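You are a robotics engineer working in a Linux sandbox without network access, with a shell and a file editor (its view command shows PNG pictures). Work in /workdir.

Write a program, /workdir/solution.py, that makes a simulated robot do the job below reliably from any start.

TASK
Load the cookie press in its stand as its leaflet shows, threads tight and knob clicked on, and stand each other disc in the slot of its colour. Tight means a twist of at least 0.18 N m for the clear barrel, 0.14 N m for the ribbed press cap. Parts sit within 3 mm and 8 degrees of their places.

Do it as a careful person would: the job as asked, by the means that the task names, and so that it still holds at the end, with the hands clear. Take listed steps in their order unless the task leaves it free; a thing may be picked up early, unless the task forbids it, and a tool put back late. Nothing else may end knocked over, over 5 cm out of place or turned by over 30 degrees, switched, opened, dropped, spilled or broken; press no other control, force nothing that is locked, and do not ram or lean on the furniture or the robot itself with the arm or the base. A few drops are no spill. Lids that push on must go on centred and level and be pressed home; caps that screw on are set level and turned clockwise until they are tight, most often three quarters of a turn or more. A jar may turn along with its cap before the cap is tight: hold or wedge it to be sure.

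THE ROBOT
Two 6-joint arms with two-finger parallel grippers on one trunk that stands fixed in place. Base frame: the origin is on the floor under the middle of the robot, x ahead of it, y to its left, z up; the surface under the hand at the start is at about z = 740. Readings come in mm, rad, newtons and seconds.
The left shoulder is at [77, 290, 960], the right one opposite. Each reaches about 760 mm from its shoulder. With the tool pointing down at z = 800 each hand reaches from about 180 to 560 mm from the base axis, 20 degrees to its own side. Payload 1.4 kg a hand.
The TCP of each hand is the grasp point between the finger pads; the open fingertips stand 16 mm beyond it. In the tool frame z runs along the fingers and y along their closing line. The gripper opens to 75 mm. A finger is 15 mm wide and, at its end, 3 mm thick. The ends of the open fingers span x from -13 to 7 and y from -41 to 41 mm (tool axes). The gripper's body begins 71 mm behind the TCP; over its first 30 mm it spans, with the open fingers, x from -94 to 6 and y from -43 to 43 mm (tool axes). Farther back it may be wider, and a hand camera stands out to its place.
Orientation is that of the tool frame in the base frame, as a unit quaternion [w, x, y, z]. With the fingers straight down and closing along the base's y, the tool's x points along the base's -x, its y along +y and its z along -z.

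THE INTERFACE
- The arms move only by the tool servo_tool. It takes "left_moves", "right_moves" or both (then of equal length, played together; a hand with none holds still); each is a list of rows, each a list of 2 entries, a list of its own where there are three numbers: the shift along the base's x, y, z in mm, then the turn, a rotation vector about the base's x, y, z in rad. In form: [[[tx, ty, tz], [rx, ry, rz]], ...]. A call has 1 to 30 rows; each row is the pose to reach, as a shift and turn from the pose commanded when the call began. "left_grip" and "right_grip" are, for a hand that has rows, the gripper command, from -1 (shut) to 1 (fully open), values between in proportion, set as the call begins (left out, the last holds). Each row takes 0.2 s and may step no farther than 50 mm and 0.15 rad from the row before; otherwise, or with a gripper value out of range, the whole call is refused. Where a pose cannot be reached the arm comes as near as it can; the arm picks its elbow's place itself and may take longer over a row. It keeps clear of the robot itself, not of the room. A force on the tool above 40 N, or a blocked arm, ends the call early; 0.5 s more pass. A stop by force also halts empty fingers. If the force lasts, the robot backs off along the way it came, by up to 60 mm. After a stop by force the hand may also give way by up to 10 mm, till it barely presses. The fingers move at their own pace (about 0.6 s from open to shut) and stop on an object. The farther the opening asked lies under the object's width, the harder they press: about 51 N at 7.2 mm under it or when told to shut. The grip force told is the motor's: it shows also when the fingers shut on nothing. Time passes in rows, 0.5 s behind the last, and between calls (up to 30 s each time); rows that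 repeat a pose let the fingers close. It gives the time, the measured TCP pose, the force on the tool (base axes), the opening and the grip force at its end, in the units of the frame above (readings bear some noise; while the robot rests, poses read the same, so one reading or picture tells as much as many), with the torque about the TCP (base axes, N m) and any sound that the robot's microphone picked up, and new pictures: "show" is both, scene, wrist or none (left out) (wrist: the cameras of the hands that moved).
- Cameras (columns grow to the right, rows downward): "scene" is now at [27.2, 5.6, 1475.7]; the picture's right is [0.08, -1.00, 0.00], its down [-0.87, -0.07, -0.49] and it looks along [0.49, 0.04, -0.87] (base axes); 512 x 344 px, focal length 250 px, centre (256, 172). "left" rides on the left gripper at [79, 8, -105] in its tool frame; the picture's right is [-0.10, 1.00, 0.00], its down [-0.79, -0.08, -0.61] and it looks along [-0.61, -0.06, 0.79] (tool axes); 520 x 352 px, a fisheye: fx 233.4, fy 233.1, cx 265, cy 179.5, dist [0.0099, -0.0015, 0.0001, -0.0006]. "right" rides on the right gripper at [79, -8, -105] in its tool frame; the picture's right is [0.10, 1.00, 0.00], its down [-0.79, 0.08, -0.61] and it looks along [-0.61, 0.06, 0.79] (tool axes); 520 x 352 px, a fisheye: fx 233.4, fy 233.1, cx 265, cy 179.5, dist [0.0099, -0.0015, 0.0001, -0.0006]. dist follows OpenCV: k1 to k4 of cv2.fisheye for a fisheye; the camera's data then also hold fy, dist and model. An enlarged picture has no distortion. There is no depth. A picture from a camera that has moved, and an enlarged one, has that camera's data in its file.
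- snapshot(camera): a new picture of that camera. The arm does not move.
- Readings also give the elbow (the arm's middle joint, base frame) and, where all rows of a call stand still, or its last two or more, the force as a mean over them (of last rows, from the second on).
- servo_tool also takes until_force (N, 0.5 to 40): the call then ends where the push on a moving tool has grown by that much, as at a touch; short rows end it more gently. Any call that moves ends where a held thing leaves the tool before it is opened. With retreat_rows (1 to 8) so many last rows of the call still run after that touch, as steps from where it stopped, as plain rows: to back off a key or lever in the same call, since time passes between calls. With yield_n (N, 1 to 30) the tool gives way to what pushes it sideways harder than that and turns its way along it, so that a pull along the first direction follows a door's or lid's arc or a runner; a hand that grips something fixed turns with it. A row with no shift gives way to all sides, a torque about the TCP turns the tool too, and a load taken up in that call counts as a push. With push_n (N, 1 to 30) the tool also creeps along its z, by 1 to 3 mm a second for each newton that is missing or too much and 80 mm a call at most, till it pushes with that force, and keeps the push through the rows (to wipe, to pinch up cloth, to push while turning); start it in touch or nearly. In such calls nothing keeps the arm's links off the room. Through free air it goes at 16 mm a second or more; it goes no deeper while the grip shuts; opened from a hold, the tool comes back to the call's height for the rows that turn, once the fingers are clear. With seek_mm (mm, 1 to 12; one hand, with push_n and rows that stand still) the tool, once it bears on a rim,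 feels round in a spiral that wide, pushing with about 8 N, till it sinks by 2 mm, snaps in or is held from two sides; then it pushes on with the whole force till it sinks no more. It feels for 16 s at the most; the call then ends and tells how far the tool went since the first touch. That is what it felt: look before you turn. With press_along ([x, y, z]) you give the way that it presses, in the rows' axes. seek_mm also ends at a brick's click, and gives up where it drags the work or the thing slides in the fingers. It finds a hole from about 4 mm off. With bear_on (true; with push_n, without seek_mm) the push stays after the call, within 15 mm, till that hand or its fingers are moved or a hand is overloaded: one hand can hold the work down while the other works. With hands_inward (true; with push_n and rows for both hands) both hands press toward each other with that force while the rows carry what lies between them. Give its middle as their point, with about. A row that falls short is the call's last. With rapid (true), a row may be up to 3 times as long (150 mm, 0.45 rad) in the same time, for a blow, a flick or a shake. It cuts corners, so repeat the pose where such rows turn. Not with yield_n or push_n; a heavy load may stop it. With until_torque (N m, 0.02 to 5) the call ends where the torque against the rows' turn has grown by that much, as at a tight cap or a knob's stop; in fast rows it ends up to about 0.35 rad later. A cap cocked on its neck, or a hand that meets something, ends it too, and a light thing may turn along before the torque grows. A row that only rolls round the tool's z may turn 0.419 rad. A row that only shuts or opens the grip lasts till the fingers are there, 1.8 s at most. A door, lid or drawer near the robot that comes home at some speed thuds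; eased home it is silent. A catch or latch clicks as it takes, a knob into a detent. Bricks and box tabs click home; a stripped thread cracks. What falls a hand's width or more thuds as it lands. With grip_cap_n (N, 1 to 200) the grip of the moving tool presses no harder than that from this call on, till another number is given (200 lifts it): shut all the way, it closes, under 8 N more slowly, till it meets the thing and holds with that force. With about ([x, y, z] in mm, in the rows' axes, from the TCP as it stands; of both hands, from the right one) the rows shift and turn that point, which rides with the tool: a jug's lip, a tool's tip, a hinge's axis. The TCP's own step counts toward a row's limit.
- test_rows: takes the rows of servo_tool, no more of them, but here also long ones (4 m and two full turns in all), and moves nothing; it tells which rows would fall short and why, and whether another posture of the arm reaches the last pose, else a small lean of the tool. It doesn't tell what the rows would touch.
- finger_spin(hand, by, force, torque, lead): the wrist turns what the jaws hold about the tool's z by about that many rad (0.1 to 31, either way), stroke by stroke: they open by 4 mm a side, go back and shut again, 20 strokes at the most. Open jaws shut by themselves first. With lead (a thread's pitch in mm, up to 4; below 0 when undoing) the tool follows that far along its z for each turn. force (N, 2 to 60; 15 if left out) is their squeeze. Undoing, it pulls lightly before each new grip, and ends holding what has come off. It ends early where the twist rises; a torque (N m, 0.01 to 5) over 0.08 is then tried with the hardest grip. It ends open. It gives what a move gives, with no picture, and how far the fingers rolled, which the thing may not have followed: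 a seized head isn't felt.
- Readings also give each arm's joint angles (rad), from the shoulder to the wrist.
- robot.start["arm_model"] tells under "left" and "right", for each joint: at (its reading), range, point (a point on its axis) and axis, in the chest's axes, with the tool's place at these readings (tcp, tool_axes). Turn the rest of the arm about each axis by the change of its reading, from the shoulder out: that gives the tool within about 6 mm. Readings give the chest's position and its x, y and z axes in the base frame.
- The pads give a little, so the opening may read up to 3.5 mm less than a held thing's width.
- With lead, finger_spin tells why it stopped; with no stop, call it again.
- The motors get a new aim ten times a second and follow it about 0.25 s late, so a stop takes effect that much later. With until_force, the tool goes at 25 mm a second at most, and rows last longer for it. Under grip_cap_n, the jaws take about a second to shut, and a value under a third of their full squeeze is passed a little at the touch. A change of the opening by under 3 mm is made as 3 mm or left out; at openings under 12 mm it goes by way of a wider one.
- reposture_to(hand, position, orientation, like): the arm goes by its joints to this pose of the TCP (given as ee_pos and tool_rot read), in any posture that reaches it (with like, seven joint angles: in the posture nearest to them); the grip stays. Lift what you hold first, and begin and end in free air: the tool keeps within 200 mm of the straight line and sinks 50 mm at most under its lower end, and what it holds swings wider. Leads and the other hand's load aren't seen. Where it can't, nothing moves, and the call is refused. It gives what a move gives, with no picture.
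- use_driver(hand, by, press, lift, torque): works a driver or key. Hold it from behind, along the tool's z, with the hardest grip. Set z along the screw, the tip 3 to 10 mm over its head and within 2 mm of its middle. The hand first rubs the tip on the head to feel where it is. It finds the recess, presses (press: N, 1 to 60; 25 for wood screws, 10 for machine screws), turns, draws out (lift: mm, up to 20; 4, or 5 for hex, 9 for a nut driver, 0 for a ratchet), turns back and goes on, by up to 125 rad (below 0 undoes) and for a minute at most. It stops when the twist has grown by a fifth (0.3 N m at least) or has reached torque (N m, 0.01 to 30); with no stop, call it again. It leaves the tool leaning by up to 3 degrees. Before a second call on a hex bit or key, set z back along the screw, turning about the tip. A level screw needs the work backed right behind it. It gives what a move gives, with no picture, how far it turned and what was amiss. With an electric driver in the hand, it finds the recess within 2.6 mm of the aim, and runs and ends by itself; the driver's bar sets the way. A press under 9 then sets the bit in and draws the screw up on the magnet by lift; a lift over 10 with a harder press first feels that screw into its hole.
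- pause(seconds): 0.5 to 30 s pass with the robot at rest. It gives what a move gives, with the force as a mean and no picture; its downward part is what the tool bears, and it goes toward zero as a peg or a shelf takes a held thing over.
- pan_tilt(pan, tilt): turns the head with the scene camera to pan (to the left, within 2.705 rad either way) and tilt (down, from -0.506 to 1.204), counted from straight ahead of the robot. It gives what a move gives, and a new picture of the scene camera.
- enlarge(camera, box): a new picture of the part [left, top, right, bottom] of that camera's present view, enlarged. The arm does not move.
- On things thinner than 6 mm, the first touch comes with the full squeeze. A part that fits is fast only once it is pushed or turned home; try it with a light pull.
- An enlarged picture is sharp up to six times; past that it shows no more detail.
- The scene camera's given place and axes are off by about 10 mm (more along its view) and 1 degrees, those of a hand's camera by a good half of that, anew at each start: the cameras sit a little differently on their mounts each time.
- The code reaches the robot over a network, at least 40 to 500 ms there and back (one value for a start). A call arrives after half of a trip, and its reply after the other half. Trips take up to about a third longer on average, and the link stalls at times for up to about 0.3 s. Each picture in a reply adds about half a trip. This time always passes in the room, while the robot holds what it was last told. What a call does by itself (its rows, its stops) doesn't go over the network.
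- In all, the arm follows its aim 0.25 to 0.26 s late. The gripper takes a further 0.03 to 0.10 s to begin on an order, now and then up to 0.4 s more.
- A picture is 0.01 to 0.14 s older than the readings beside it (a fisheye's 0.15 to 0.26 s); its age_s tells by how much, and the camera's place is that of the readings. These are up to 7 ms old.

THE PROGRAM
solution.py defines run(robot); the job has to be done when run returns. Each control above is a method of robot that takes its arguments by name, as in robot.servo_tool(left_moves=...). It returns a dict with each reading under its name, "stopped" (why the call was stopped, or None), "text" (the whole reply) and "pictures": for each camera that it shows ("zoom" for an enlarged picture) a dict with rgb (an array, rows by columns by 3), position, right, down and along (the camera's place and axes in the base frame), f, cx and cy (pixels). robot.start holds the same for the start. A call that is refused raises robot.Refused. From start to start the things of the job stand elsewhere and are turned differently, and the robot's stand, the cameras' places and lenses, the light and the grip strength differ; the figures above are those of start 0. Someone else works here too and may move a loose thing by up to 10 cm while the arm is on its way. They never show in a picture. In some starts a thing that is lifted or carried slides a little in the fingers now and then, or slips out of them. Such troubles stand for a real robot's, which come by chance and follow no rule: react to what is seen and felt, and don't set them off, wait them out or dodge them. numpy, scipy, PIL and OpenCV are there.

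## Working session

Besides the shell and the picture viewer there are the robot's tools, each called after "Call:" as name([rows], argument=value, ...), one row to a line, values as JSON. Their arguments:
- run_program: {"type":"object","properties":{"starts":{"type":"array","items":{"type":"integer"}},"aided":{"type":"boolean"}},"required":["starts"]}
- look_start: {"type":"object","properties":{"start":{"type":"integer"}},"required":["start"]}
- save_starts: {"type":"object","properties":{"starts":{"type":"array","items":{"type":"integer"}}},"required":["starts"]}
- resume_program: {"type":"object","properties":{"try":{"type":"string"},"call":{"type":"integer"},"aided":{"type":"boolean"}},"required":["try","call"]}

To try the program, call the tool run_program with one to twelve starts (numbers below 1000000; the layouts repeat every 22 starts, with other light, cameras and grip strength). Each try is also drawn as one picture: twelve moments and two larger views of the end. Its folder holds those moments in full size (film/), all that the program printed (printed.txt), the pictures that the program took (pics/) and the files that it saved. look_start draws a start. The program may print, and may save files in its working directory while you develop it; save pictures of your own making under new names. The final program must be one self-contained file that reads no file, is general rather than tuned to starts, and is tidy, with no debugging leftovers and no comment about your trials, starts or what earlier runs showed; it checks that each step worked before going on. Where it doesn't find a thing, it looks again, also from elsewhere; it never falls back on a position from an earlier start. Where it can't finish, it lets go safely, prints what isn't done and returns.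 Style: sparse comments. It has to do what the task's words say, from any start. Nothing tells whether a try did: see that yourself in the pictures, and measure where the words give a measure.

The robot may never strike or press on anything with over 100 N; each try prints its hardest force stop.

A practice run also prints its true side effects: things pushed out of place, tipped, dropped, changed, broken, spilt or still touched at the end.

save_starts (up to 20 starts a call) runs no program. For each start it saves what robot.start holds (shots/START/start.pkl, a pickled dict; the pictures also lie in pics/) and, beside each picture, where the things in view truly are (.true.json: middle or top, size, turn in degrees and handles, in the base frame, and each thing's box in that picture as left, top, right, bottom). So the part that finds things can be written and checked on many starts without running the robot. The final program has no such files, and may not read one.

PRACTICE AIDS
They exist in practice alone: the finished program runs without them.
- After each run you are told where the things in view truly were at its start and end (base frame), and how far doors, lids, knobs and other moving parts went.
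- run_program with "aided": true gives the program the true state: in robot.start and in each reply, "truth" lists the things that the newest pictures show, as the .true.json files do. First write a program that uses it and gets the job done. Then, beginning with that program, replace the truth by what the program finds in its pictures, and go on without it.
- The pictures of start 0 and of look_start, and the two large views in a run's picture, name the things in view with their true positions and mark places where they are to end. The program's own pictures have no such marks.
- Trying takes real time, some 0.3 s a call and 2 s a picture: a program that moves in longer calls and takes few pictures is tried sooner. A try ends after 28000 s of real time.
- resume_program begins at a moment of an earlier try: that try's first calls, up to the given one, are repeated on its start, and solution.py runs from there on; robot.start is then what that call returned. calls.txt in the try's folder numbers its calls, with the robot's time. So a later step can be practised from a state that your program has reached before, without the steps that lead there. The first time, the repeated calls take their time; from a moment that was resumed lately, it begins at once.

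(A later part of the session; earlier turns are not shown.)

```bash
cd /workdir && cat src/survey.py
```

```text
from world import *
from scipy.optimize import linear_sum_assignment

# ranges of: warmth (0 grey, 1 as the table), pinkness, and brightness against the table
TONES = {
    'table': ((0.72, 1.45), (-0.16, 0.2), (-0.7, 0.35)),
    'slate': ((-0.7, 0.25), (-0.25, 0.3), (-2.5, -0.05)),
    'black': ((-0.7, 0.6), (-0.3, 0.4), (-3.5, -0.25)),
    'white': ((-0.5, 0.35), (-0.2, 0.2), (0.22, 1.2)),
    'paper': ((-0.5, 0.25), (-0.14, 0.18), (0.05, 1.2)),
    'milky': ((-0.5, 0.5), (-0.2, 0.2), (-0.15, 0.4)),
    'dough': ((0.45, 1.45), (-0.7, -0.27), (-0.3, 0.9)),
    'grey': ((-0.5, 0.65), (-0.25, 0.3), (-2.0, 1.2)),
    'red': ((0.5, 4), (0.62, 5), (-2.5, 0.3)),
    'green': ((-2, 0.5), (-5, -0.9), (-1, 0.9)),
    'pink': ((-0.6, 0.7), (0.4, 1.8), (-0.5, 0.7)),
    'blue': ((-6, -0.9), (-1.2, 0.8), (-1, 0.8)),
    'yellow': ((1.2, 4), (-2.2, -0.45), (-0.5, 0.9)),
    'orange': ((1.45, 4), (-0.3, 0.85), (-0.6, 0.6)),
}


def chroma(rgb):
    l = np.log(rgb + 8.0)
    return np.stack([l[..., 0] - l[..., 1], l[..., 2] - l[..., 1], l[..., 1]], -1)


def inside(view, uv):
    return (uv > 1).all(-1) & (uv < [view.w - 2, view.h - 2]).all(-1)


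class Palette:
    """Tells colours apart against those of the table and of white things, as one camera shows them."""

    def __init__(self, view, other=None):
        uv = view.px(lattice((250, -350, TABLE), (900, 350, TABLE), 6))
        seen = chroma(sample(smooth(view, 0.8), uv[inside(view, uv)]))
        self.table = np.median(seen[seen[:, 0] - seen[:, 1] > 0.4], 0)
        pale = seen[(seen[:, 2] > self.table[2] + 0.2) & (seen[:, 1] > self.table[1] + 0.15)]
        self.grey = np.median(pale, 0) if len(pale) > 20 else self.table + [-0.22, 0.27, 0.43]
        if other is not None:
            self.grey = self.table + other.grey - other.table

    def tones(self, rgb):
        c = chroma(rgb) - [*self.grey[:2], self.table[2]]
        a, b = (self.table - self.grey)[:2] / np.sum((self.table - self.grey)[:2]**2)
        return c @ np.array([[a, -b, 0], [b, a, 0], [0, 0, 1]])

    def share(self, tones, name):
        low, high = np.array(TONES[name]).T
        return np.clip(np.minimum(tones - low, high - tones) / (0.2, 0.1, 0.16) + 0.5, 0, 1).prod(-1).astype(np.float32)


def cylinder(r, z0, z1):
    return np.vstack([spokes(20) * r + z * UP for z in (z0, z1)])


def paint(view, T, pieces, corner=(0, 0), size=None):
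    """The pixels that convex pieces at T cover."""
    mask = np.zeros(size or (view.h, view.w), np.uint8)
    for piece in pieces:
        uv = ((view.px(apply(T, piece)) - corner) * 8).clip(-3e4, 3e4).astype(np.int32)
        cv2.fillConvexPoly(mask, cv2.convexHull(uv), 255, cv2.LINE_AA, 3)
    return mask.astype(np.float32) / 255


def grown(mask, pixels):
    return cv2.dilate(mask, cv2.getStructuringElement(cv2.MORPH_ELLIPSE, (2 * int(pixels) + 1,) * 2))


class Sheet:
    """One picture of the table, and what has been explained in it."""

    def __init__(self, view, palette):
        self.view, self.palette = view, palette
        self.tones = palette.tones(smooth(view, 0.6))
        self.wood = palette.share(self.tones, 'table')
        self.taken = np.zeros_like(self.wood)

    def scale(self, p):
        return self.view.f / np.linalg.norm(p - self.view.T[:3, 3])

    def claim(self, T, pieces, margin=2):
        self.taken = np.maximum(self.taken, grown(paint(self.view, T, pieces), margin * self.scale(T[:3, 3])))

    def oddness(self, T, pieces):
        """Where pieces of one colour lie in the picture, and how unlike that colour each pixel is."""
        area = paint(self.view, T, pieces)
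        usual = np.median(self.tones[area > 0.5], axis=0) if area.max() > 0.5 else 0
        return area, np.clip(np.linalg.norm((self.tones - usual) / (0.7, 0.45, 0.4), axis=-1) * 2 - 1.5, 0, 1).astype(np.float32)

    def spot(self, tone, pieces, rests, allowed, on_wood=True, stand=None):
        """Places where pieces in one of their resting poses cover a patch of the tone, with a score for each."""
        view, found = self.view, []
        share = self.palette.share(self.tones, tone)
        if stand is not None:
            area, odd = self.oddness(stand, [STAND])
            share = np.where(area > 0.1, odd * (1 - self.wood) if tone in ('black', 'milky', 'grey') else share, share)
        share = share * (1 - self.taken)
        ground = (self.wood if on_wood else 1 - share) * (1 - self.taken) + 0.6 * self.taken - share
        points = np.vstack(pieces)
        middle = (points.min(0) + points.max(0)) / 2
        size = np.ptp(points, axis=0).max()
        gap = np.ones((1 + 2 * int(size * self.scale([450, 0, TABLE]) / 45),) * 2)
        patches = cv2.morphologyEx((share > 0.5).astype(np.uint8), cv2.MORPH_CLOSE, gap)
        _, _, stats, centres = cv2.connectedComponentsWithStats(patches)
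        for box, uv in zip(stats[1:], centres[1:]):
            k = self.scale(view.hit(uv, TABLE))
            if box[4] < 0.02 * (size * k)**2 or not allowed(view.hit(uv, TABLE), max(box[2:4]) / k / 2):
                continue
            for rest in rests:
                anchor = apply(rest, middle)
                T, reach = pose(view.hit(uv, anchor[2]) - anchor) @ rest, max(box[2:4]) // 2 + 3
                for _ in range(3):
                    at = view.px(apply(T, middle))
                    half = int(min(np.abs(view.px(apply(T, points)) - at).max() + 9 * k + 2, 400))
                    corner = at.round() - half
                    body = paint(view, T, pieces, corner, (2 * half + 1,) * 2)
                    band = grown(body, max(6 * k, 2)) - grown(body, 1)
                    crop = [cv2.getRectSubPix(cv2.copyMakeBorder(m, 1, 1, 1, 1, cv2.BORDER_CONSTANT, value=0),
                                              (2 * (half + reach) + 1,) * 2, tuple(at.round() + 1)) for m in (share + 0.5 * self.taken, ground)]
                    score = sum(w * cv2.matchTemplate(c, m / (m.sum() + 1e-6), cv2.TM_CCORR)
                                for w, c, m in zip((0.65, 0.35), crop, (body, band)))
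                    _, best, _, step = cv2.minMaxLoc(score)
                    T = pose(view.hit(at + step - reach, anchor[2]) - anchor) @ rest
                    if best < 0.25 or np.abs(np.array(step) - reach).max() < 3:
                        break
                    reach = reach // 3 + 2
                if allowed(apply(T, middle), 0):
                    found.append((best, T, self))
        return found


def turned(rest, step, span=360):
    return [pose(TABLE * UP, rz(np.radians(a))) @ rest for a in range(0, span, step)]


LEAFLET = np.array([[0, -210, 0], [0, 210, 0], [152, 210, 260], [152, -210, 260]], float)
HOLDER = box((-72, 72), (-32, 32), (0, 18))
STAND = box((-140, 140), (-48, 48), (0, DECK))
RING_WALL = [np.vstack([hexagon(flats, z)[[i - 1, i]] for flats in (56.5, 42) for z in (0, 21)]) for i in range(6)]

# for each part: its tone, the pieces that show it, and the ways it can rest on the table
LOOKS = {
    'press cap': ('red', [cylinder(29, 0, 16)], turned(pose(), 360)),
    'nozzle ring': ('red', RING_WALL, turned(pose(), 15, 60)),
    'tree disc': ('green', [cylinder(24, 0, 3)], turned(pose(18 * UP), 360)),
    'palm knob': ('black', [cylinder(19, 14, 25), cylinder(11.6, 0, 14)], turned(pose(), 360)),
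    'dough log': ('dough', [cylinder(19, 0, 50)], turned(pose(), 360)),
    'clear barrel': ('milky', [cylinder(24, 0, 95)], turned(pose(24 * UP, ry(np.pi / 2)), 12, 180) + turned(pose(), 360)),
    'piston': ('white', [cylinder(20, 0, 6.6)], turned(pose(), 360)),
    **{name: (tone, [cylinder(24, 0, 3)], []) for name, tone in zip(SPARES, ('yellow', 'pink', 'blue', 'orange'))},
}


def leaflet_shape():
    s = Shape()
    a, b, c, d = LEAFLET
    s.fixed = [line(a, b, [-1, 0, -1], COOL, 40), line(c, d, [1, 0, 1], BRIGHT, 10, 0.2)]
    for foot, top, k in ((a, d, -1), (b, c, 1)):
        knee = 0.7 * foot + 0.3 * top
        s.fixed += [line(foot, knee, [0, k, 0], COOL, 12), line(knee, top, [0, k, 0], BRIGHT, 8, 0.3)]
    return s


def holder_shape():
    s = Shape()
    box_sides(s, rectangle(72, 32), 0, 18, BLUE, 14, weight=0.7)
    s.solids = [prism(rectangle(71, 31), 0.4, 17.6)]
    s.fixed = [outline(rectangle(2.6, 23, (x, 0)) + 18 * UP, DARK, 5, 0.5)[np.r_[2, 5:10, 12, 15:20]] for x in POCKETS]
    return s


def best_of(found, shape, prior, keep=4, reaches=(6, 4, 2.5, 2, 1.5), trust=0.4):
    """Fits the likeliest places to the edges in the picture; gives score, pose and sheet of the best."""
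    results = []
    for score, T, sheet in sorted(found, key=lambda f: -f[0])[:keep]:
        if score > 0.35:
            fix = refine(shape, [sheet.view], T, prior, reaches=reaches)
            results.append((score + trust * fix.support, nudge(T, between(T, fix.T) * [1, 1, 0, 0, 0, 1] * (fix.support > 0.3)), sheet))
    return max(results, key=lambda r: r[0], default=(0.0, None, None))


HUES = {'star disc': -25, 'heart disc': 70, 'fish disc': 180, 'shell disc': 12}


def hue_of(palette, view, points, weaker=65):
    """The strongest colour among these points, as warmth and pinkness."""
    uv = view.px(points)
    ok = inside(view, uv)
    if ok.sum() < 0.5 * len(uv):
        return np.zeros(2)
    tones = palette.tones(sample(smooth(view, 0.6), uv[ok]))[:, :2]
    strength = np.linalg.norm(tones, axis=1)
    return tones[strength >= np.percentile(strength, weaker)].mean(0)


def pair_up(names, hues):
    """Which of the hues belongs to each of the named discs."""
    wanted = np.array([spokes(1, np.radians(HUES[n]))[0, :2] for n in names])
    hues = np.array(hues)
    rows, columns = linear_sum_assignment(-wanted @ (hues / np.maximum(np.linalg.norm(hues, axis=1, keepdims=True), 0.5)).T)
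    return {names[r]: c for r, c in zip(rows, columns)}


def rim_hue(palette, view, T):
    """The colour of the near rim of a disc that stands at T, low enough to have its stand behind it."""
    eye = apply(inv(T), view.T[:3, 3]) * [1, 1, 0]
    rim = spokes(90) * 23
    rim = rim[(np.abs(rim @ T[2, :3] + 3) < 6) & (rim @ np.cross(T[2, :3], UP) * (eye @ np.cross(T[2, :3], UP)) > 0)]
    return hue_of(palette, view, apply(T, np.vstack([rim + z * UP for z in np.arange(-2.5, 6, 0.5)])), 85)


def tone_share(palette, view, points, blocks, tone):
    """How many of those of the points that are in sight show the tone."""
    uv = view.px(points[~hidden(points, view.T[:3, 3], blocks)])
    uv = uv[inside(view, uv)]
    return palette.share(palette.tones(sample(smooth(view, 0.8), uv)), tone).mean() if len(uv) > 3 else np.nan


def suits(name, hue):
    return hue @ spokes(1, np.radians(HUES[name]))[0, :2] > max(0.75 * np.linalg.norm(hue), 0.5)


def in_area(p, margin):
    return 150 - margin < p[0] < 850 + margin and -560 - margin < p[1] < 560 + margin


class Survey:
    """Reads the head camera's pictures into the world."""

    def __init__(self, robot, world):
        self.robot, self.world, self.belief = robot, world, world.belief
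        self.stand_shape, self.holder_shape = stand_shape(), holder_shape()
        self.pictures = self.sheets = self.claims = self.palette = self.rest = None

    def shoot(self, pan):
        wide = self.robot.pan_tilt(pan=pan, tilt=1.03)['pictures']['scene']
        view = View(wide)
        self.pictures = [wide]
        for sides in ((-60, 480), (-480, 60)):
            uv = view.px(box((180, 780), sides, (TABLE, TABLE + 30)))
            low, high = np.maximum(uv.min(0), 0), np.minimum(uv.max(0), [view.w, view.h])
            self.pictures.append(self.robot.enlarge(camera='scene', box=np.r_[low, high].round().tolist())['pictures']['zoom'])

    def camera(self, x=None):
        return nudge(View(self.pictures[0]).T, (self.belief.x if x is None else x)[Belief.HEAD])

    def read(self, *held):
        views = [View(p, self.camera()) for p in self.pictures]
        self.palette = self.palette or Palette(views[0])
        self.sheets, self.claims = [Sheet(v, self.palette) for v in views], []
        self.find_leaflet()
        self.find_table()
        if not self.find_stand():
            return False
        self.find_holder(held)
        for part in sorted(map(self.world.parts.get, LOOKS), key=lambda p: p.astray):
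            if part not in (*held, *self.world.pockets.values()):
                self.find_part(part)
        self.find_clutter()
        return True

    def claim(self, T, pieces, margin=2):
        self.claims.append((T, pieces, margin))
        for sheet in self.sheets:
            sheet.claim(T, pieces, margin)

    def close_up(self, points):
        uv = self.sheets[0].view.px(points)
        half = np.maximum(np.ptp(uv, axis=0).max() / 2 + 8, 30) * np.array([1.5, 1])
        middle = np.clip((uv.min(0) + uv.max(0)) / 2, half, self.pictures[0]['rgb'].shape[1::-1] - half)
        reply = self.robot.enlarge(camera='scene', box=np.r_[middle - half, middle + half].round().tolist())
        return View(reply['pictures']['zoom'], self.camera())

    def spots(self, tone, pieces, rests):
        return [f for sheet in self.sheets[1:] for f in sheet.spot(tone, pieces, rests, self.on_table)]

    def on_table(self, p, margin):
        return in_area(p, margin) and cv2.pointPolygonTest(self.world.table, tuple(p[:2]), True) > -margin - 5

    def find_leaflet(self):
        rests = [pose(TABLE * UP, rz(a)) for a in np.arange(-0.3, 0.31, 0.1)]
        found = self.sheets[0].spot('paper', [LEAFLET], rests, lambda p, m: 400 < p[0] < 1500 and abs(p[1]) < 700, False)
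        score, T, _ = best_of(found, leaflet_shape(), spread(25, 2, 1.5, 8), reaches=(60, 40, 25, 14, 9, 6))
        if score > 0.6:
            board = np.array([(-6 + 152 * a, y, 262 * a) for a in np.linspace(0, 1, 22) for y in np.linspace(-215, 215, 30)])
            self.world.fixtures['leaflet'] = apply(T, board)
            self.claim(T, [LEAFLET], 5)

    def find_table(self):
        sheet = self.sheets[0]
        wood = (sheet.wood > 0.5) & (sheet.tones[..., 2] > -0.28)
        wood = cv2.morphologyEx(wood.astype(np.uint8), cv2.MORPH_OPEN, np.ones((3, 3)))
        _, labels = cv2.connectedComponents(wood)
        uv = sheet.view.px(lattice((280, -300, TABLE), (600, 300, TABLE), 20)).astype(int)
        top = np.bincount(labels[uv[:, 1], uv[:, 0]], minlength=2)[1:].argmax() + 1
        P = sheet.view.hit(np.argwhere(labels == top)[:, ::-1], TABLE)
        self.world.table = cv2.convexHull(P[(P[:, 0] < 1100) & (np.abs(P[:, 1]) < 900), :2].astype(np.float32))

    def find_stand(self):
        wide = self.sheets[0]
        found = sorted(wide.spot('slate', [STAND], turned(pose(), 10, 180), self.on_table), key=lambda f: -f[0])[:2]
        views = [s.view for s in self.sheets[1:]]
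        placed_parts = [s for p in self.world.parts.values() if p.seat is not None for s in placed(p.T, [p.planes])]
        unsure = spread(15, 20, 1, 6) if self.belief.stand0 is None else spread(8, 2, 0.3, 6)
        fixes = [refine(self.stand_shape, views, T @ pose(R=rz(a)), unsure, placed_parts, (9, 9, 6, 4, 2.5, 2, 1.5))
                 for score, T, _ in found if score > 0.45 for a in (0, np.pi)]
        best = max(fixes, key=lambda f: f.count, default=None)
        if best is None or best.support < 0.3:
            return False
        if self.belief.stand0 is None or np.linalg.norm(between(self.belief.stand(), best.T) * [1, 1, 0, 0, 0, 150]) > 9:
            self.belief.reset_stand(level(best.T))
            prior, update = self.belief.sight(self.camera, self.belief.stand, np.zeros((6, 6)))
            update(refine(self.stand_shape, views, best.T, prior, placed_parts, (2.5, 2, 1.5), self.belief.stand()))
            for sheet in self.sheets:
                sheet.view.T = self.camera()
        stand = self.belief.stand()
        self.world.settle()
        for part in self.world.lodgers.values():
            self.claim(part.T, [part.body], 3)
        self.claim(stand, [cylinder(38, 0, 30) + SOCKET * [1, 1, 0]], 3)
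        for sheet in self.sheets:
            sheet.claim(stand, [STAND], 3)
        if not self.world.slots:
            hues = [max((hue_of(self.palette, v, apply(stand, spokes(16) * 8 + [x, -36, DECK])) for v in views),
                        key=np.linalg.norm) for x in SLOTS]
            self.world.slots = pair_up(list(HUES), hues)
        return True

    def find_holder(self, held):
        world = self.world
        score, T, sheet = best_of(self.spots('white', [HOLDER], turned(pose(), 10, 180)), self.holder_shape, spread(5, 1, 0.3, 6))
        if score > 0.65 and world.holder is None:
            world.holder = level(T)
        elif score > 0.65:
            T = level(T if T[:3, 0] @ world.holder[:3, 0] > 0 else T @ pose(R=rz(np.pi)))
            x, y, _, _, _, turn = np.abs(between(pose(), inv(world.holder) @ T))
            if x > 45 or y > 12 or turn > 0.12:
                world.holder = T
        if world.holder is None:
            return
        self.claim(world.holder, [HOLDER, box((-57, 57), (-22, 22), (18, 53))])
        face = np.vstack([spokes(24) * r + 1.5 * UP for r in (15, 20, 23)])
        self.fill_pockets(lambda T: max((hue_of(self.palette, s.view, apply(T, face[face[:, 0] < -4]))
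                                         for s in self.sheets[1:]), key=np.linalg.norm), held)

    def fill_pockets(self, hue_at, held=()):
        """Looks for the discs that are not accounted for in the holder's other pockets."""
        world = self.world
        lost = [name for name, p in world.parts.items()
                if name in HUES and p.seat is None and p not in (*held, *world.pockets.values())]
        free = [k for k in range(4) if k not in world.pockets]
        hues = [hue_at(world.holder @ pocket(k)) for k in free]
        for name, i in pair_up(lost, hues).items() if lost else ():
            if suits(name, 1.25 * hues[i]):
                world.pockets[free[i]] = world.parts[name]
        world.settle()

    def find_part(self, part):
        tone, pieces, rests = LOOKS[part.name]
        if part.seat is None and part.astray:
            self.seek(part, [s.view for s in self.sheets], self.close_up, self.palette)
        elif part.seat is None:
            score, T, _ = best_of(self.spots(tone, pieces, rests), part.shape, spread(5, 1, 0.3, 6))
            part.found_at(T if score > 0.6 else None)
        if part.T is not None:
            self.claim(part.T, pieces + [cylinder(7, 0, part.height)], 3)

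    def seek(self, part, views, close_up, palette):
        """Looks closely for a part that may lie any way up, on the table or on the stand."""
        tone, pieces, usual = LOOKS[part.name]
        if part.name == 'piston':
            tone, pieces = 'grey', pieces + [cylinder(6, 7, 67)]
        stand = self.belief.stand()

        def borne(T):
            x, y, _ = np.abs(apply(inv(stand), part.centre(T)))
            return (x < 143 and y < 51) == (apply(T, part.body)[:, 2].min() > TABLE + DECK - 3)

        def spots(view, step, allowed):
            sheet = Sheet(view, palette)
            for claim in self.claims:
                sheet.claim(*claim)
            rests = [pose((TABLE + z) * UP) @ part.resting(lean, yaw) for z in (0, DECK) for lean in part.rests
                     for yaw in range(0, 360 if lean % 180 else 1 + 59 * (len(part.likes) == 6), step)]
            rests += usual if part.name == 'tree disc' else []
            return [f for f in sheet.spot(tone, pieces, rests, allowed, False, stand) if borne(f[1])]

        rough, results = [f for view in views for f in spots(view, 30, self.on_table) if f[0] > 0.45], []
        for _ in range(4):
            if rough and max((r[0] for r in results), default=0) < 1.25:
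                T = max(rough, key=lambda f: f[0])[1]
                rough = [f for f in rough if np.linalg.norm(part.centre(f[1]) - part.centre(T)) > 45]
                found = spots(close_up(apply(T, part.body)), 15, lambda p, m: np.linalg.norm(p - part.centre(T)) < 70 + m)
                for rest in {tuple(f[1][2, 2:].round(1)) for f in found}:
                    alike = [f for f in found if tuple(f[1][2, 2:].round(1)) == rest]
                    results.append(best_of(alike, part.shape, spread(5, 2, 3, 8), 6, (6, 4, 2.5, 1.5, 1, 0.6), 0.8))
        score, T, _ = max(results, key=lambda r: r[0], default=(0, None, None))
        part.results = results
        part.found_at(T if score > {'milky': 0.8, 'dough': 0.95}.get(tone, 1.05) else None)
        part.rivals = [S for s, S, _ in results if s > max(score - 0.22, 0.5) and S is not T
                       and np.linalg.norm(part.centre(S) - part.centre(T)) < 45]

    def find_clutter(self):
        """Whatever else stands on the table, as high as its outline in the picture allows."""
        low = []
        disc = self.world.parts['tree disc']
        if disc.T is not None and abs(disc.T[2, 3] - TABLE - 18) < 3 and not disc.home:
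            self.rest = level(disc.T)
        if self.rest is not None:
            self.claim(self.rest, [cylinder(30, 0, 18)], 4)
            low.append(apply(self.rest, np.vstack([shell(30, 0, 3), shell(12, 3, 15)])))
        coaster = [cylinder(34, 0, 4)]
        for score, T, _ in self.spots('white', coaster, turned(pose(), 360)):
            if score > 0.65:
                self.claim(T, coaster, 4)
                low.append(apply(T, shell(34, 0, 4)))
        sheet = self.sheets[0]
        other = cv2.blur(((sheet.wood < 0.3) & (sheet.taken < 0.3)).astype(np.float32), (2, 2))
        ground = lattice((210, -600, TABLE), (900, 700, TABLE), 9)
        ground = ground[[cv2.pointPolygonTest(self.world.table, tuple(p[:2]), True) > 14 for p in ground]]
        columns = ground[:, None] + np.arange(1, 150, 9)[:, None] * UP
        filled = np.cumprod(sample(other, sheet.view.px(columns))[..., 0] > 0.6, axis=1).astype(bool)
        self.world.fixtures['clutter'] = np.vstack([columns[filled]] + low)


def thread_scores(view, T):
    """How well the barrel's end at the origin of T shows a thread that starts 1.5 or 3 mm in, for each angle of that start."""
    eye = apply(inv(T), view.T[:3, 3])
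    a, z = np.arctan2(eye[1], eye[0]) + np.radians(np.arange(-50, 51, 2)), np.arange(-6, 18, 0.1)[:, None]
    wall = np.stack(np.broadcast_arrays(24 * np.cos(a), 24 * np.sin(a), z), -1)
    strip = sample(smooth(view, 1.0, True), view.px(apply(T, wall)))
    step = np.median(np.linalg.norm(strip[6:106] - strip[:100], axis=2), axis=1)
    rim = np.argmax(step > 0.5 * step.max())
    rim += step[rim:rim + 6].argmax() + 3
    blue = strip[..., 2]
    lines = np.tanh((blue - np.maximum(np.roll(blue, 13, 0), np.roll(blue, -13, 0))) / 12)
    helix = rim + ((a / (2 * np.pi) - np.arange(60)[:, None] / 60) % 1 * 30).round().astype(int)
    return [np.max([(lines[helix + k, np.arange(len(a))] + lines[helix + k + 30, np.arange(len(a))]).mean(1)
                    for k in (gap - 3, gap, gap + 3)], axis=0) for gap in (15, 30)]


def uprightness(part, foot_view, top_view):
    """Above zero if the barrel's ends are as its pose has them: the thread starts farther from the rim at the top."""
    right = wrong = 0
    for T in swivelled(part.T, part.centre(), range(-4, 5)):
        foot = thread_scores(foot_view, T)
        top = np.roll(np.flip(thread_scores(top_view, T @ part.flip), 1), 1, 1)
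        right, wrong = max(right, (foot[0] + top[1]).max()), max(wrong, (foot[1] + top[0]).max())
    return right - wrong
```

```bash
cd /workdir && cat src/world.py src/plan.py
```

```text
from arm import *
from copy import copy
from functools import lru_cache


def shell(r, z0, z1, gap=7.0):
    """Points over the side and top of an upright cylinder."""
    rings = [(r, z) for z in np.linspace(z0, z1, int((z1 - z0) / gap) + 2)] + [(a, z1) for a in np.arange(0, r - 3, gap)]
    return np.vstack([spokes(int(6.3 * a / gap) + 1) * a + z * UP for a, z in rings])


def lattice(low, high, gap):
    axes = [np.linspace(a, b, int(np.ceil((b - a) / gap)) + 1) for a, b in zip(low, high)]
    return np.stack(np.meshgrid(*axes), -1).reshape(-1, 3)


def level(T):
    return pose([*T[:2, 3], TABLE], rz(np.arctan2(T[1, 0], T[0, 0])))


FACE = np.array([(x, z) for z in np.arange(15.35, -8, -0.5)
                 for x in np.arange(4.75, np.interp(z, [-34, 1, 15.6], [-49, -21.3, -6]), -0.5)])


TILTS = (0, 8, 16, 24, 32, 38, 44, 48, 52, -12)
STEEP = (57, 62, -30, -38, -46, -54, -62)
ACROSS = (-90, -75, 75, 90)


class Grip:
    """A way to hold a part: the tool's pose in the part's frame, and the width between the pads."""

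    def __init__(self, G, width, tilt, kind, risk=0.0):
        self.G, self.width, self.tilt, self.kind = G, width, tilt, kind
        self.cost = (min(abs(tilt), 90 - abs(tilt)) / 40)**2 + risk

    def moved(self, T):
        other = copy(self)
        other.G = T @ self.G
        return other

    def holds(self, opening):
        return max(self.width - 4.5, 1) < opening < self.width + 3


def from_above(width, low, high, tilts=TILTS, yaw=0, risk=0.0):
    """The pads hold an upright part between two heights, their lowest corner at low."""
    grips = []
    for tilt in tilts:
        R = hand(0, tilt)
        P = FACE[:, :1] * R[:, 0] + FACE[:, 1:] * R[:, 2]
        z = low + 0.25 - P[:, 2].min()
        touching = P[P[:, 2] + z <= min(high, low + 9)]
        grips.append(Grip(pose(R=rz(np.radians(yaw))) @ pose([-touching[:, 0].mean(), 0, z], R), width, tilt, 'above', risk))
    return grips


def from_side(width, z, tilts, pad=(-0.5, 0, 11), risk=2.5):
    """A point of the pads lies on the part's axis at height z."""
    return [Grip(pose(z * UP - hand(0, tilt) @ pad, hand(0, tilt)), width, tilt, 'side', risk) for tilt in tilts]


def by_faces(depth):
    return Grip(pose([24 - depth + 15.6, 0, 1.5], np.array([[0, 0, -1], [-1, 0, 0], [0, 1, 0]])), 3.0, 0, 'faces')


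class Part:
    """rests gives the height of the part's middle for each lean, in degrees, at which it can rest."""

    def __init__(self, name, shape, cover, rests, force, turns=24, either_way=False):
        self.name, self.shape, self.rests, self.force = name, shape, rests, force
        self.radius, _, self.height = np.max(cover, axis=0)
        self.points = np.vstack([shell(*c) for c in cover])
        self.body = np.vstack([spokes(12) * r * 1.02 + z * UP for r, *ends in cover for z in ends])
        self.planes = solid(self.body)
        self.cover = [drum(r + 1, a, b) for r, a, b in cover]
        self.flip = pose(self.height * UP, rx(np.pi))
        self.likes = [pose(R=rz(2 * np.pi * k / turns)) for k in range(turns)]
        if either_way:
            self.likes += [S @ self.flip for S in self.likes]
        self.T = self.seat = self.slot = None
        self.grips, self.rivals = [], []
        self.home = self.sent = self.astray = self.cocked = self.ends_known = False

    def centre(self, T=None):
        return apply(self.T if T is None else T, self.height / 2 * UP)

    def found_at(self, T):
        same = self.T is not None and T is not None and np.linalg.norm(self.centre() - self.centre(T)) < 15
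        self.ends_known &= same and abs(T[:3, 2] @ self.T[:3, 2]) > 0.9
        self.T = T @ self.flip if self.ends_known and T[:3, 2] @ self.T[:3, 2] < 0 else T

    def resting(self, lean, yaw=0):
        return pose(self.rests[lean] * UP, rz(np.radians(yaw)) @ ry(np.radians(lean))) @ pose(-self.height / 2 * UP)



SPARES = {'star disc': WARM, 'heart disc': BLUE, 'fish disc': COOL, 'shell disc': WARM}


def make_parts():
    def any_side(width, low, high, middle):
        return from_above(width, low, high) + from_above(width, low, high, STEEP, risk=2.5) + from_side(width, middle, ACROSS)

    ring = Part('nozzle ring', ring_shape(), [(32, 0, 21)], {0: 10.5, 90: 28.3, 180: 10.5}, 25, 6)
    ring.grips = from_above(56.5, 10.5, 21, yaw=30) + from_above(65, 10.5, 21, (44, 48, 52, -38, -46), risk=4) + from_side(65, 10.5, ACROSS)
    tree = Part('tree disc', disc_shape(GREEN), [(24, 0, 3)], {0: 1.5}, 12)
    tree.grips = from_above(48, 0.3, 3)
    barrel = Part('clear barrel', barrel_shape(), [(24, 0, 95)], {0: 47.5, 90: 24}, 40)
    barrel.grips = from_above(48, 74, 95) + from_side(48, 66, (-62, -54, -46, 46, 54, 62), (-1, 0, 8), 0) + from_side(48, 50, ACROSS)
    dough = Part('dough log', dough_shape(), [(19.5, 0, 50)], {0: 25, 90: 19.5}, 4, either_way=True)
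    dough.grips = any_side(39, 38, 47, 25)
    piston = Part('piston', piston_shape(), [(20, 0, 7), (6, 7, 67), (4, 67, 78)], {0: 39, 103: 12.7}, 25)
    piston.grips = from_above(12, 53, 67) + from_side(12, 55, (-62, -54, 54, 60, 66)) + from_side(12, 40, ACROSS)
    cap = Part('press cap', cap_shape(), [(29, 0, 17)], {0: 8.5, 90: 29, 180: 8.5}, 40)
    cap.grips = any_side(58, 3, 15, 8)
    knob = Part('palm knob', knob_shape(), [(11.6, 0, 14), (19, 14, 24), (9, 24, 28)], {0: 14, 63: 16.8, 90: 19, 180: 14}, 40)
    knob.grips = any_side(38, 12.5, 23.4, 18.5)
    for part, grips in ((ring, ring.grips), (barrel, barrel.grips), (cap, cap.grips), (knob, any_side(38, 3.5, 14, 9.5))):
        part.grips = part.grips + [g.moved(part.flip) for g in grips if abs(g.tilt) < 70]
    spares = [Part(name, disc_shape(colour), [(24, 0, 3)], {0: 1.5, 90: 24}, 15, 48, True) for name, colour in SPARES.items()]
    for spare in spares:
        spare.grips = [by_faces(13)] + from_side(48, 1.5, (-90, -75, -60, -45, 45, 60, 75), risk=0.7)
        spare.grips += from_above(48, 0.3, 3, (0, 16, 32, 38, 44, 50, -30, -38), risk=2.5)
    return {p.name: p for p in (ring, tree, barrel, dough, piston, cap, knob, *spares)}


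def box(x, y, z):
    return np.array([(a, b, c) for a in x for b in y for c in z], float)


class Hull:
    """Convex pieces, for quick distances to points."""

    def __init__(self, pieces):
        planes = [solid(p) for p in pieces]
        self.planes, self.first = np.vstack(planes), np.cumsum([0] + [len(p) for p in planes[:-1]])
        self.corners = np.vstack(pieces)

    def distance(self, P):
        return np.maximum.reduceat(P @ self.planes[:, :3].T + self.planes[:, 3], self.first, axis=1).min(initial=99)


@lru_cache(None)
def hand_hull(width, side):
    sections = [(15.6, -6, 3), (1, -21.5, 5), (-11, -31, 7), (-34, -49, 15.5), (-71, -90, 30)]
    pieces = [np.vstack([box((back, 5), (k * width / 2, k * (width / 2 + thick)), (z,)) for z, back, thick in pair])
              for k in (-1, 1) for pair in (sections[:2], sections[1:4], sections[3:])]
    y = 8 if side == 'left' else -8
    camera = apply(pose((79, y, -105), ry(-0.66)), box((-16, 16), (-16, 16), (-29, 2)))
    return Hull(pieces + [box((-100, 12), (-52, 52), (-135, -65)), box((-85, -3), (-42, 42), (-205, -135)),
                          camera, box((0, 85), (y / 2 - 13, y / 2 + 13), (-140, -104))])


POCKETS = 36.0 * np.arange(4) - 54


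def standing(x, z):
    """A disc on its rim with its middle at x and height z, facing along x."""
    return pose([x - 1.5, 0, z], ry(np.pi / 2))


def pocket(k):
    return standing(POCKETS[k], 29)


class World:
    """Where everything is, as far as it is known."""

    def __init__(self, belief):
        self.belief, self.parts = belief, make_parts()
        self.fixtures = {'robot': np.vstack([lattice((160, -430, 760), (160, 430, 895), 15),
                                             lattice((0, -430, 895), (160, 430, 895), 20)])}
        self.stand_points = np.vstack([lattice((-140, -48, DECK), (140, 48, DECK), 8),
                                       spokes(36) * 36 + SOCKET + 8 * UP])
        self.holder = self.table = None
        self.slots, self.lodgers, self.pockets = {}, {}, {}

    def settle(self):
        """Parts that sit in the stand or the holder go along with it."""
        for part in self.parts.values():
            if part.seat is not None:
                part.T = self.belief.stand() @ part.seat
        for k, part in self.pockets.items():
            part.T = self.holder @ pocket(k)

    def unseat(self, part):
        part.T = part.seat = None
        self.lodgers, self.pockets = ({k: p for k, p in places.items() if p is not part}
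                                      for places in (self.lodgers, self.pockets))

    def obstacles(self, *leave):
        stand = apply(self.belief.stand(), self.stand_points)
        for p in leave:
            if p.astray and p.T is not None and p.seat is None:
                stand = stand[(np.linalg.norm(stand - p.centre(), axis=1) > 55) | (stand[:, 2] > apply(p.T, p.body)[:, 2].min() + 4)]
        clouds = [*self.fixtures.values(), stand]
        if self.holder is not None:
            clouds.append(apply(self.holder, lattice((-72, -32, 18), (72, 32, 18), 8)))
        return np.vstack(clouds + [apply(p.T, p.points) for p in self.parts.values()
                                   if p.T is not None and p not in leave])


def clearance(side, q, T, width, points, load=None):
    """Room between the obstacles and an arm whose tool is at T. load is a held part with its pose in the tool."""
    hull = hand_hull(int(width), side)
    near = points[np.abs(points - apply(T, (-20, 0, -60))).max(1) < 260]
    P = apply(inv(T), near)
    heights = apply(T, hull.corners)[:, 2] - TABLE
    room = [hull.distance(P[np.abs(P - (0, 0, -95)).max(1) < 150]), heights[hull.corners[:, 2] < -20].min()]
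    if heights.min() < -0.6:
        return heights.min()
    joints = fk(side, q)[1]
    for centre in (joints[3], joints[4], 0.7 * joints[3] + 0.3 * joints[2]):
        room.append(np.linalg.norm(near - centre, axis=1).min(initial=199) - 48)
    if load is not None:
        part, H = load
        P = apply(inv(H), P)
        P = P[np.abs(P).max(1) < 140]
        room += [(P @ part.planes[:, :3].T + part.planes[:, 3]).max(1).min(initial=99),
                 apply(T @ H, part.body)[:, 2].min() - TABLE]
    return min(room)


def strain(q, spare):
    """How awkward a posture is; infinite if it can't be taken."""
    margin = np.minimum(q - LOW, HIGH - q).min()
    if spare < 1 or margin < 0.04:
        return np.inf
    stretch = (max(55 - spare, 0) / 25)**2 + (max(9 - spare, 0) / 4)**2
    return stretch + (max(0.2 - margin, 0) / 0.12)**2 + 0.25 * q[5]**2 + 0.8 * q[4]**2


def opening_for(grip):
    return float(np.clip(grip.width + 19, 27, 75))


def pose_cost(arm, T, width, points, rise, limit=np.inf):
    """The cost of having the tool at T and of coming down to it from rise above."""
    if T[2, 2] > -0.35:
        return np.inf
    stops = [(S, *arm.joints(S, rough=True)) for S in (T, pose(rise * UP) @ T)]
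    cost = max(strain(q, spare + 5 * i) for i, (_, q, spare) in enumerate(stops)) + 3 * T[2, 1]**2
    if cost >= limit:
        return np.inf
    room = min(clearance(arm.side, q, S, width, points) for S, q, _ in stops)
    return np.inf if room < 2.5 else cost + (max(13 - room, 0) / 5)**2


def best_pose(arm, poses, width, points, rise):
    best = np.inf, None
    for T in poses:
        cost = pose_cost(arm, T, width, points, rise, best[0])
        if cost < best[0]:
            best = cost, T
    return best


def raised(arm, T, z):
    """Joint readings for the tool at height z or higher over T, drawn toward the shoulder where it must be."""
    inward = (SH[arm.side] - T[:3, 3]) * [1, 1, 0]
    for back in (0, 30, 60, 100, 150, 200):
        q, spare = arm.joints(pose(max(z - T[2, 3], 0) * UP + back * inward / np.linalg.norm(inward)) @ T, rough=True)
        q = np.clip(q, LOW + 0.04, HIGH - 0.04)
        if spare > 12:
            break
    return q


WAYS = np.vstack([UP, spokes(8), (spokes(8) + UP) * 0.7])


def route(arm, goal, width, points, load=None):
    """Joint stops that bring the arm to the goal clear of everything, or None."""
    def place(q):
        return arm.tool_at(q, rough=True)

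    def room(q):
        return clearance(arm.side, q, place(q), width, points, load)

    def way_out(q):
        stops = [q]
        while room(stops[-1]) < 26 and len(stops) < 9:
            steps = [np.clip(arm.joints(pose(12 * d) @ place(stops[-1]), rough=True)[0], LOW + 0.02, HIGH - 0.02) for d in WAYS]
            stops.append(max(steps, key=room))
        return stops

    def free(stops, wanted, slope):
        fine = [q for a, b in zip(stops, stops[1:]) for q in np.linspace(a, b, int(np.abs(b - a).max() / 0.04) + 2)[1:]]
        spots = np.array([place(q)[:3, 3] for q in fine])
        needs = np.minimum(wanted, np.minimum(*(r - 1 + slope * np.linalg.norm(spots - T[:3, 3], axis=1) for r, T in ends)))
        return all(room(fine[i]) >= needs[i] for i in np.argsort(np.arange(len(fine)) % 4, kind='stable'))

    def links(first, last):
        yield []
        for z in (830, 860, 895, 935, 980, 1030):
            a, b, middle = (raised(arm, place(q), z) for q in (first, last, (first + last) / 2))
            yield from ([middle], [a], [b], [a, b], [a, middle, b])
        rng = np.random.default_rng(0)
        for _ in range(40):
            a, b = (raised(arm, T, T[2, 3] + rng.uniform(0, 90)) for T in map(place, (first, last)))
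            yield [a, np.clip((a + b) / 2 + [0, -0.5, 0, 0, 0, 0] + rng.normal(0, 0.25, 6), LOW + 0.1, HIGH - 0.1), b]

    ends = [(room(q), place(q)) for q in (arm.q, goal)]
    for escape, wanted, slope in ((False, 22, 0.2), (True, 22, 0.12), (True, 11, 0.03)):
        out, back = (way_out(q) if escape else [q] for q in (arm.q, goal))
        for via in links(out[-1], back[-1]):
            if free(out + via + back[::-1], wanted, slope):
                return out[1:] + via + back[::-1]
    return None
from survey import *

# for each part of the press: the height of its seat above the deck, and how far above that it first meets a rim
STACK = {'nozzle ring': (0.0, 8.0), 'tree disc': (6.5, 14.5), 'clear barrel': (9.5, 11.5), 'dough log': (9.5, 95.0),
         'piston': (59.5, 45.0), 'press cap': (93.5, 33.0), 'palm knob': (126.5, 11.0)}
# parts that are let go above their seat, as the fingers can't follow them in
SHORT = {'tree disc': 14.6, 'dough log': 58.5}
TWIST = {'clear barrel': 0.18, 'press cap': 0.14}
FASTENED = (*TWIST, 'palm knob')
PITCH = 3.0


def seat_of(world, part, slot=None):
    """A part's place in the stand's frame, and how far above it the part first meets a rim."""
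    if part.name in HUES:
        return standing(SLOTS[world.slots[part.name] if slot is None else slot], 32), 14.0
    height, entry = STACK[part.name]
    return pose(SOCKET + height * UP), entry


def rise_over(part, T, tool):
    """How far to lift the tool so that its fingertips are well above the part at T."""
    return apply(T, part.body)[:, 2].max() + 26 - apply(tool, (0, 0, 15.6))[2]


class Option:
    def __init__(self, cost, arm, grip, like):
        self.cost, self.arm, self.grip, self.like = cost, arm, grip, like


def options_at(arms, part, T, points, grips, rise=None):
    """For each arm and grip, the best way to have the part in hand at T."""
    table = {}
    for arm in arms:
        for grip in grips:
            best = Option(np.inf, arm, grip, None)
            for like in part.likes:
                tool = T @ like @ grip.G
                cost = pose_cost(arm, tool, opening_for(grip), points, rise or rise_over(part, T, tool), best.cost)
                if cost < best.cost:
                    best = Option(cost, arm, grip, like)
            if best.like is not None:
                best.cost += grip.cost
                table[arm, grip] = best
    return table


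def stroke_range(arm, part, grip, T, points):
    """The turns in degrees, either way from the part's pose T, that the hand can make with it."""
    ends = []
    for way in (1, -1):
        angle = 0
        while abs(angle) < 100 and pose_cost(arm, swivelled(T, T[:3, 3], [angle + 10 * way])[0] @ grip.G,
                                             opening_for(grip), points, 0) < 4.5:
            angle += 10 * way
        ends.append(angle)
    return ends


def seat_options(world, arms, part, slot=None):
    seat, entry = seat_of(world, part, slot)
    short = SHORT.get(part.name, 0)
    T, points = pose((short + 11) * UP) @ world.belief.stand() @ seat, world.obstacles(part)
    table = options_at(arms, part, T, points, [g for g in part.grips if g.kind == 'above' or part.name not in FASTENED], entry - short + 8)
    for o in table.values():
        if part.name in TWIST:
            o.cost += (70 / max(np.ptp(stroke_range(o.arm, part, o.grip, T @ o.like, points)), 10))**2
        if part.name in FASTENED:
            o.cost += (o.grip.tilt / 40)**4
    return table


def free_spots(world, arms, part, radius):
    """A few open places on the table: one for both arms, and one nearer to each."""
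    points = world.obstacles(part)
    grid = np.array([p for p in lattice((260, -420, TABLE), (600, 420, TABLE), 20)
                     if cv2.pointPolygonTest(world.table, tuple(p[:2]), True) > 55])
    room = cKDTree(points[:, :2]).query(grid[:, :2])[0] - radius
    crowding = (np.maximum(55 - room, 0) / 18)**2 + 1e3 * (room < 14)
    far = [((np.linalg.norm((grid - SH[a.side])[:, :2], axis=1) - 400) / 90)**2 for a in arms]
    spots = []
    for cost in (np.maximum(*far), np.maximum(*far), *far):
        cost = cost + crowding + sum(1e3 * (np.linalg.norm(grid - s, axis=1) < 70) for s in spots)
        if cost.min() < 1e3:
            spots.append(grid[cost.argmin()])
    return spots


class Move:
    """One carry: to the part's seat, or to a stop on the way, which is a pose on the table or a slot of the stand."""

    def __init__(self, here, there, extra=0.0, spot=None, slot=None):
        costs = {k: here[k].cost + there[k].cost for k in here if k in there}
        best = min(costs, key=costs.get, default=None)
        self.cost, self.take, self.leave = costs.get(best, np.inf) + extra, here.get(best), there.get(best)
        self.spot, self.slot = spot, slot


def cheapest(moves):
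    return min(moves, key=lambda m: m.cost, default=Move({}, {}))


def other_slots(world, part):
    """The free slots in which a disc may wait: not its own, nor the one that is needed to clear its own."""
    k = world.slots[part.name]
    while world.lodgers.get(k, part) is not part:
        k = world.slots[world.lodgers[k].name]
    return [j for j in range(4) if j not in world.lodgers and j != k]


def stops_for(world, arms, part, points, any_way):
    """Places to leave a part at on its way, each with its options there and what stopping there costs."""
    stops, rests = [], [pose()]
    if part.name in HUES:
        owners = {world.slots[name]: world.parts[name] for name in HUES}
        stops = [(seat_options(world, arms, part, k), dict(slot=k, extra=3.5 + 3 * (owners[k].seat is not None)))
                 for k in other_slots(world, part)]
        rests *= any_way and part.astray
    elif any_way and (part.astray or part.name == 'clear barrel'):
        rests += [part.resting(lean, yaw) for lean in part.rests if 80 < lean < 110 for yaw in range(0, 360, 30)]
    places = [free_spots(world, arms, part, part.radius + extra) for extra in (0, 30)]
    spots = [pose(p) @ rest for rest in rests for p in places[int(rest[2, 2] < 0.5)]]
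    return stops + [(options_at(arms, part, T, points, part.grips), dict(spot=T, extra=3.5)) for T in spots]


def plan_move(world, arms, part, here=None, aside=False):
    """The next carry of a part; aside, it is to a stop in any case."""
    points = world.obstacles(part)
    here = here or options_at(arms, part, part.T, points, part.grips)
    there = seat_options(world, arms, part)
    best = cheapest([] if aside else [Move(here, there)])
    for any_way, bearable in ((False, 5), (True, 1e3)):
        if best.cost > bearable:
            stops = stops_for(world, arms, part, points, any_way)
            onward = [Move(stop, there).cost + kind['extra'] for stop, kind in stops]
            onward = [min(cost, *(Move(stop, other).cost + c + kind['extra'] for (other, _), c in zip(stops, onward)))
                      for (stop, kind), cost in zip(stops, onward)]
            best = cheapest([best] + [Move(here, stop, **dict(kind, extra=c)) for (stop, kind), c in zip(stops, onward)])
    return best


def hemmed_in(world, arms, part):
    """Whether the finished press will stand in the way of taking this spare disc."""
    press = [world.parts[name] for name in STACK]
    tower = [apply(world.belief.stand() @ seat_of(world, p)[0], p.points) for p in press]
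    points = world.obstacles(part, *press)
    free, later = (min((o.cost for o in options_at(arms, part, part.T, P, part.grips[:1]).values()), default=np.inf)
                   for P in (points, np.vstack([points] + tower)))
    return later > free + 2


def in_the_way(world, arms, part):
    """The loose parts that had better go before the hand goes for this one."""
    def cost(gone):
        options = options_at(arms, part, part.T, world.obstacles(part, *gone), part.grips).values()
        return min((o.cost for o in options), default=99) + 2.5 * len(gone)

    distance = {p: np.linalg.norm(p.centre() - part.centre()) for p in world.parts.values()
                if p is not part and p.T is not None and p.seat is None}
    gone = [p for p in sorted(distance, key=distance.get) if distance[p] < 280] if cost([]) > 5 else []
    for p in gone[::-1]:
        gone = min([q for q in gone if q is not p], gone, key=cost)
    return min([], gone, key=cost)
```

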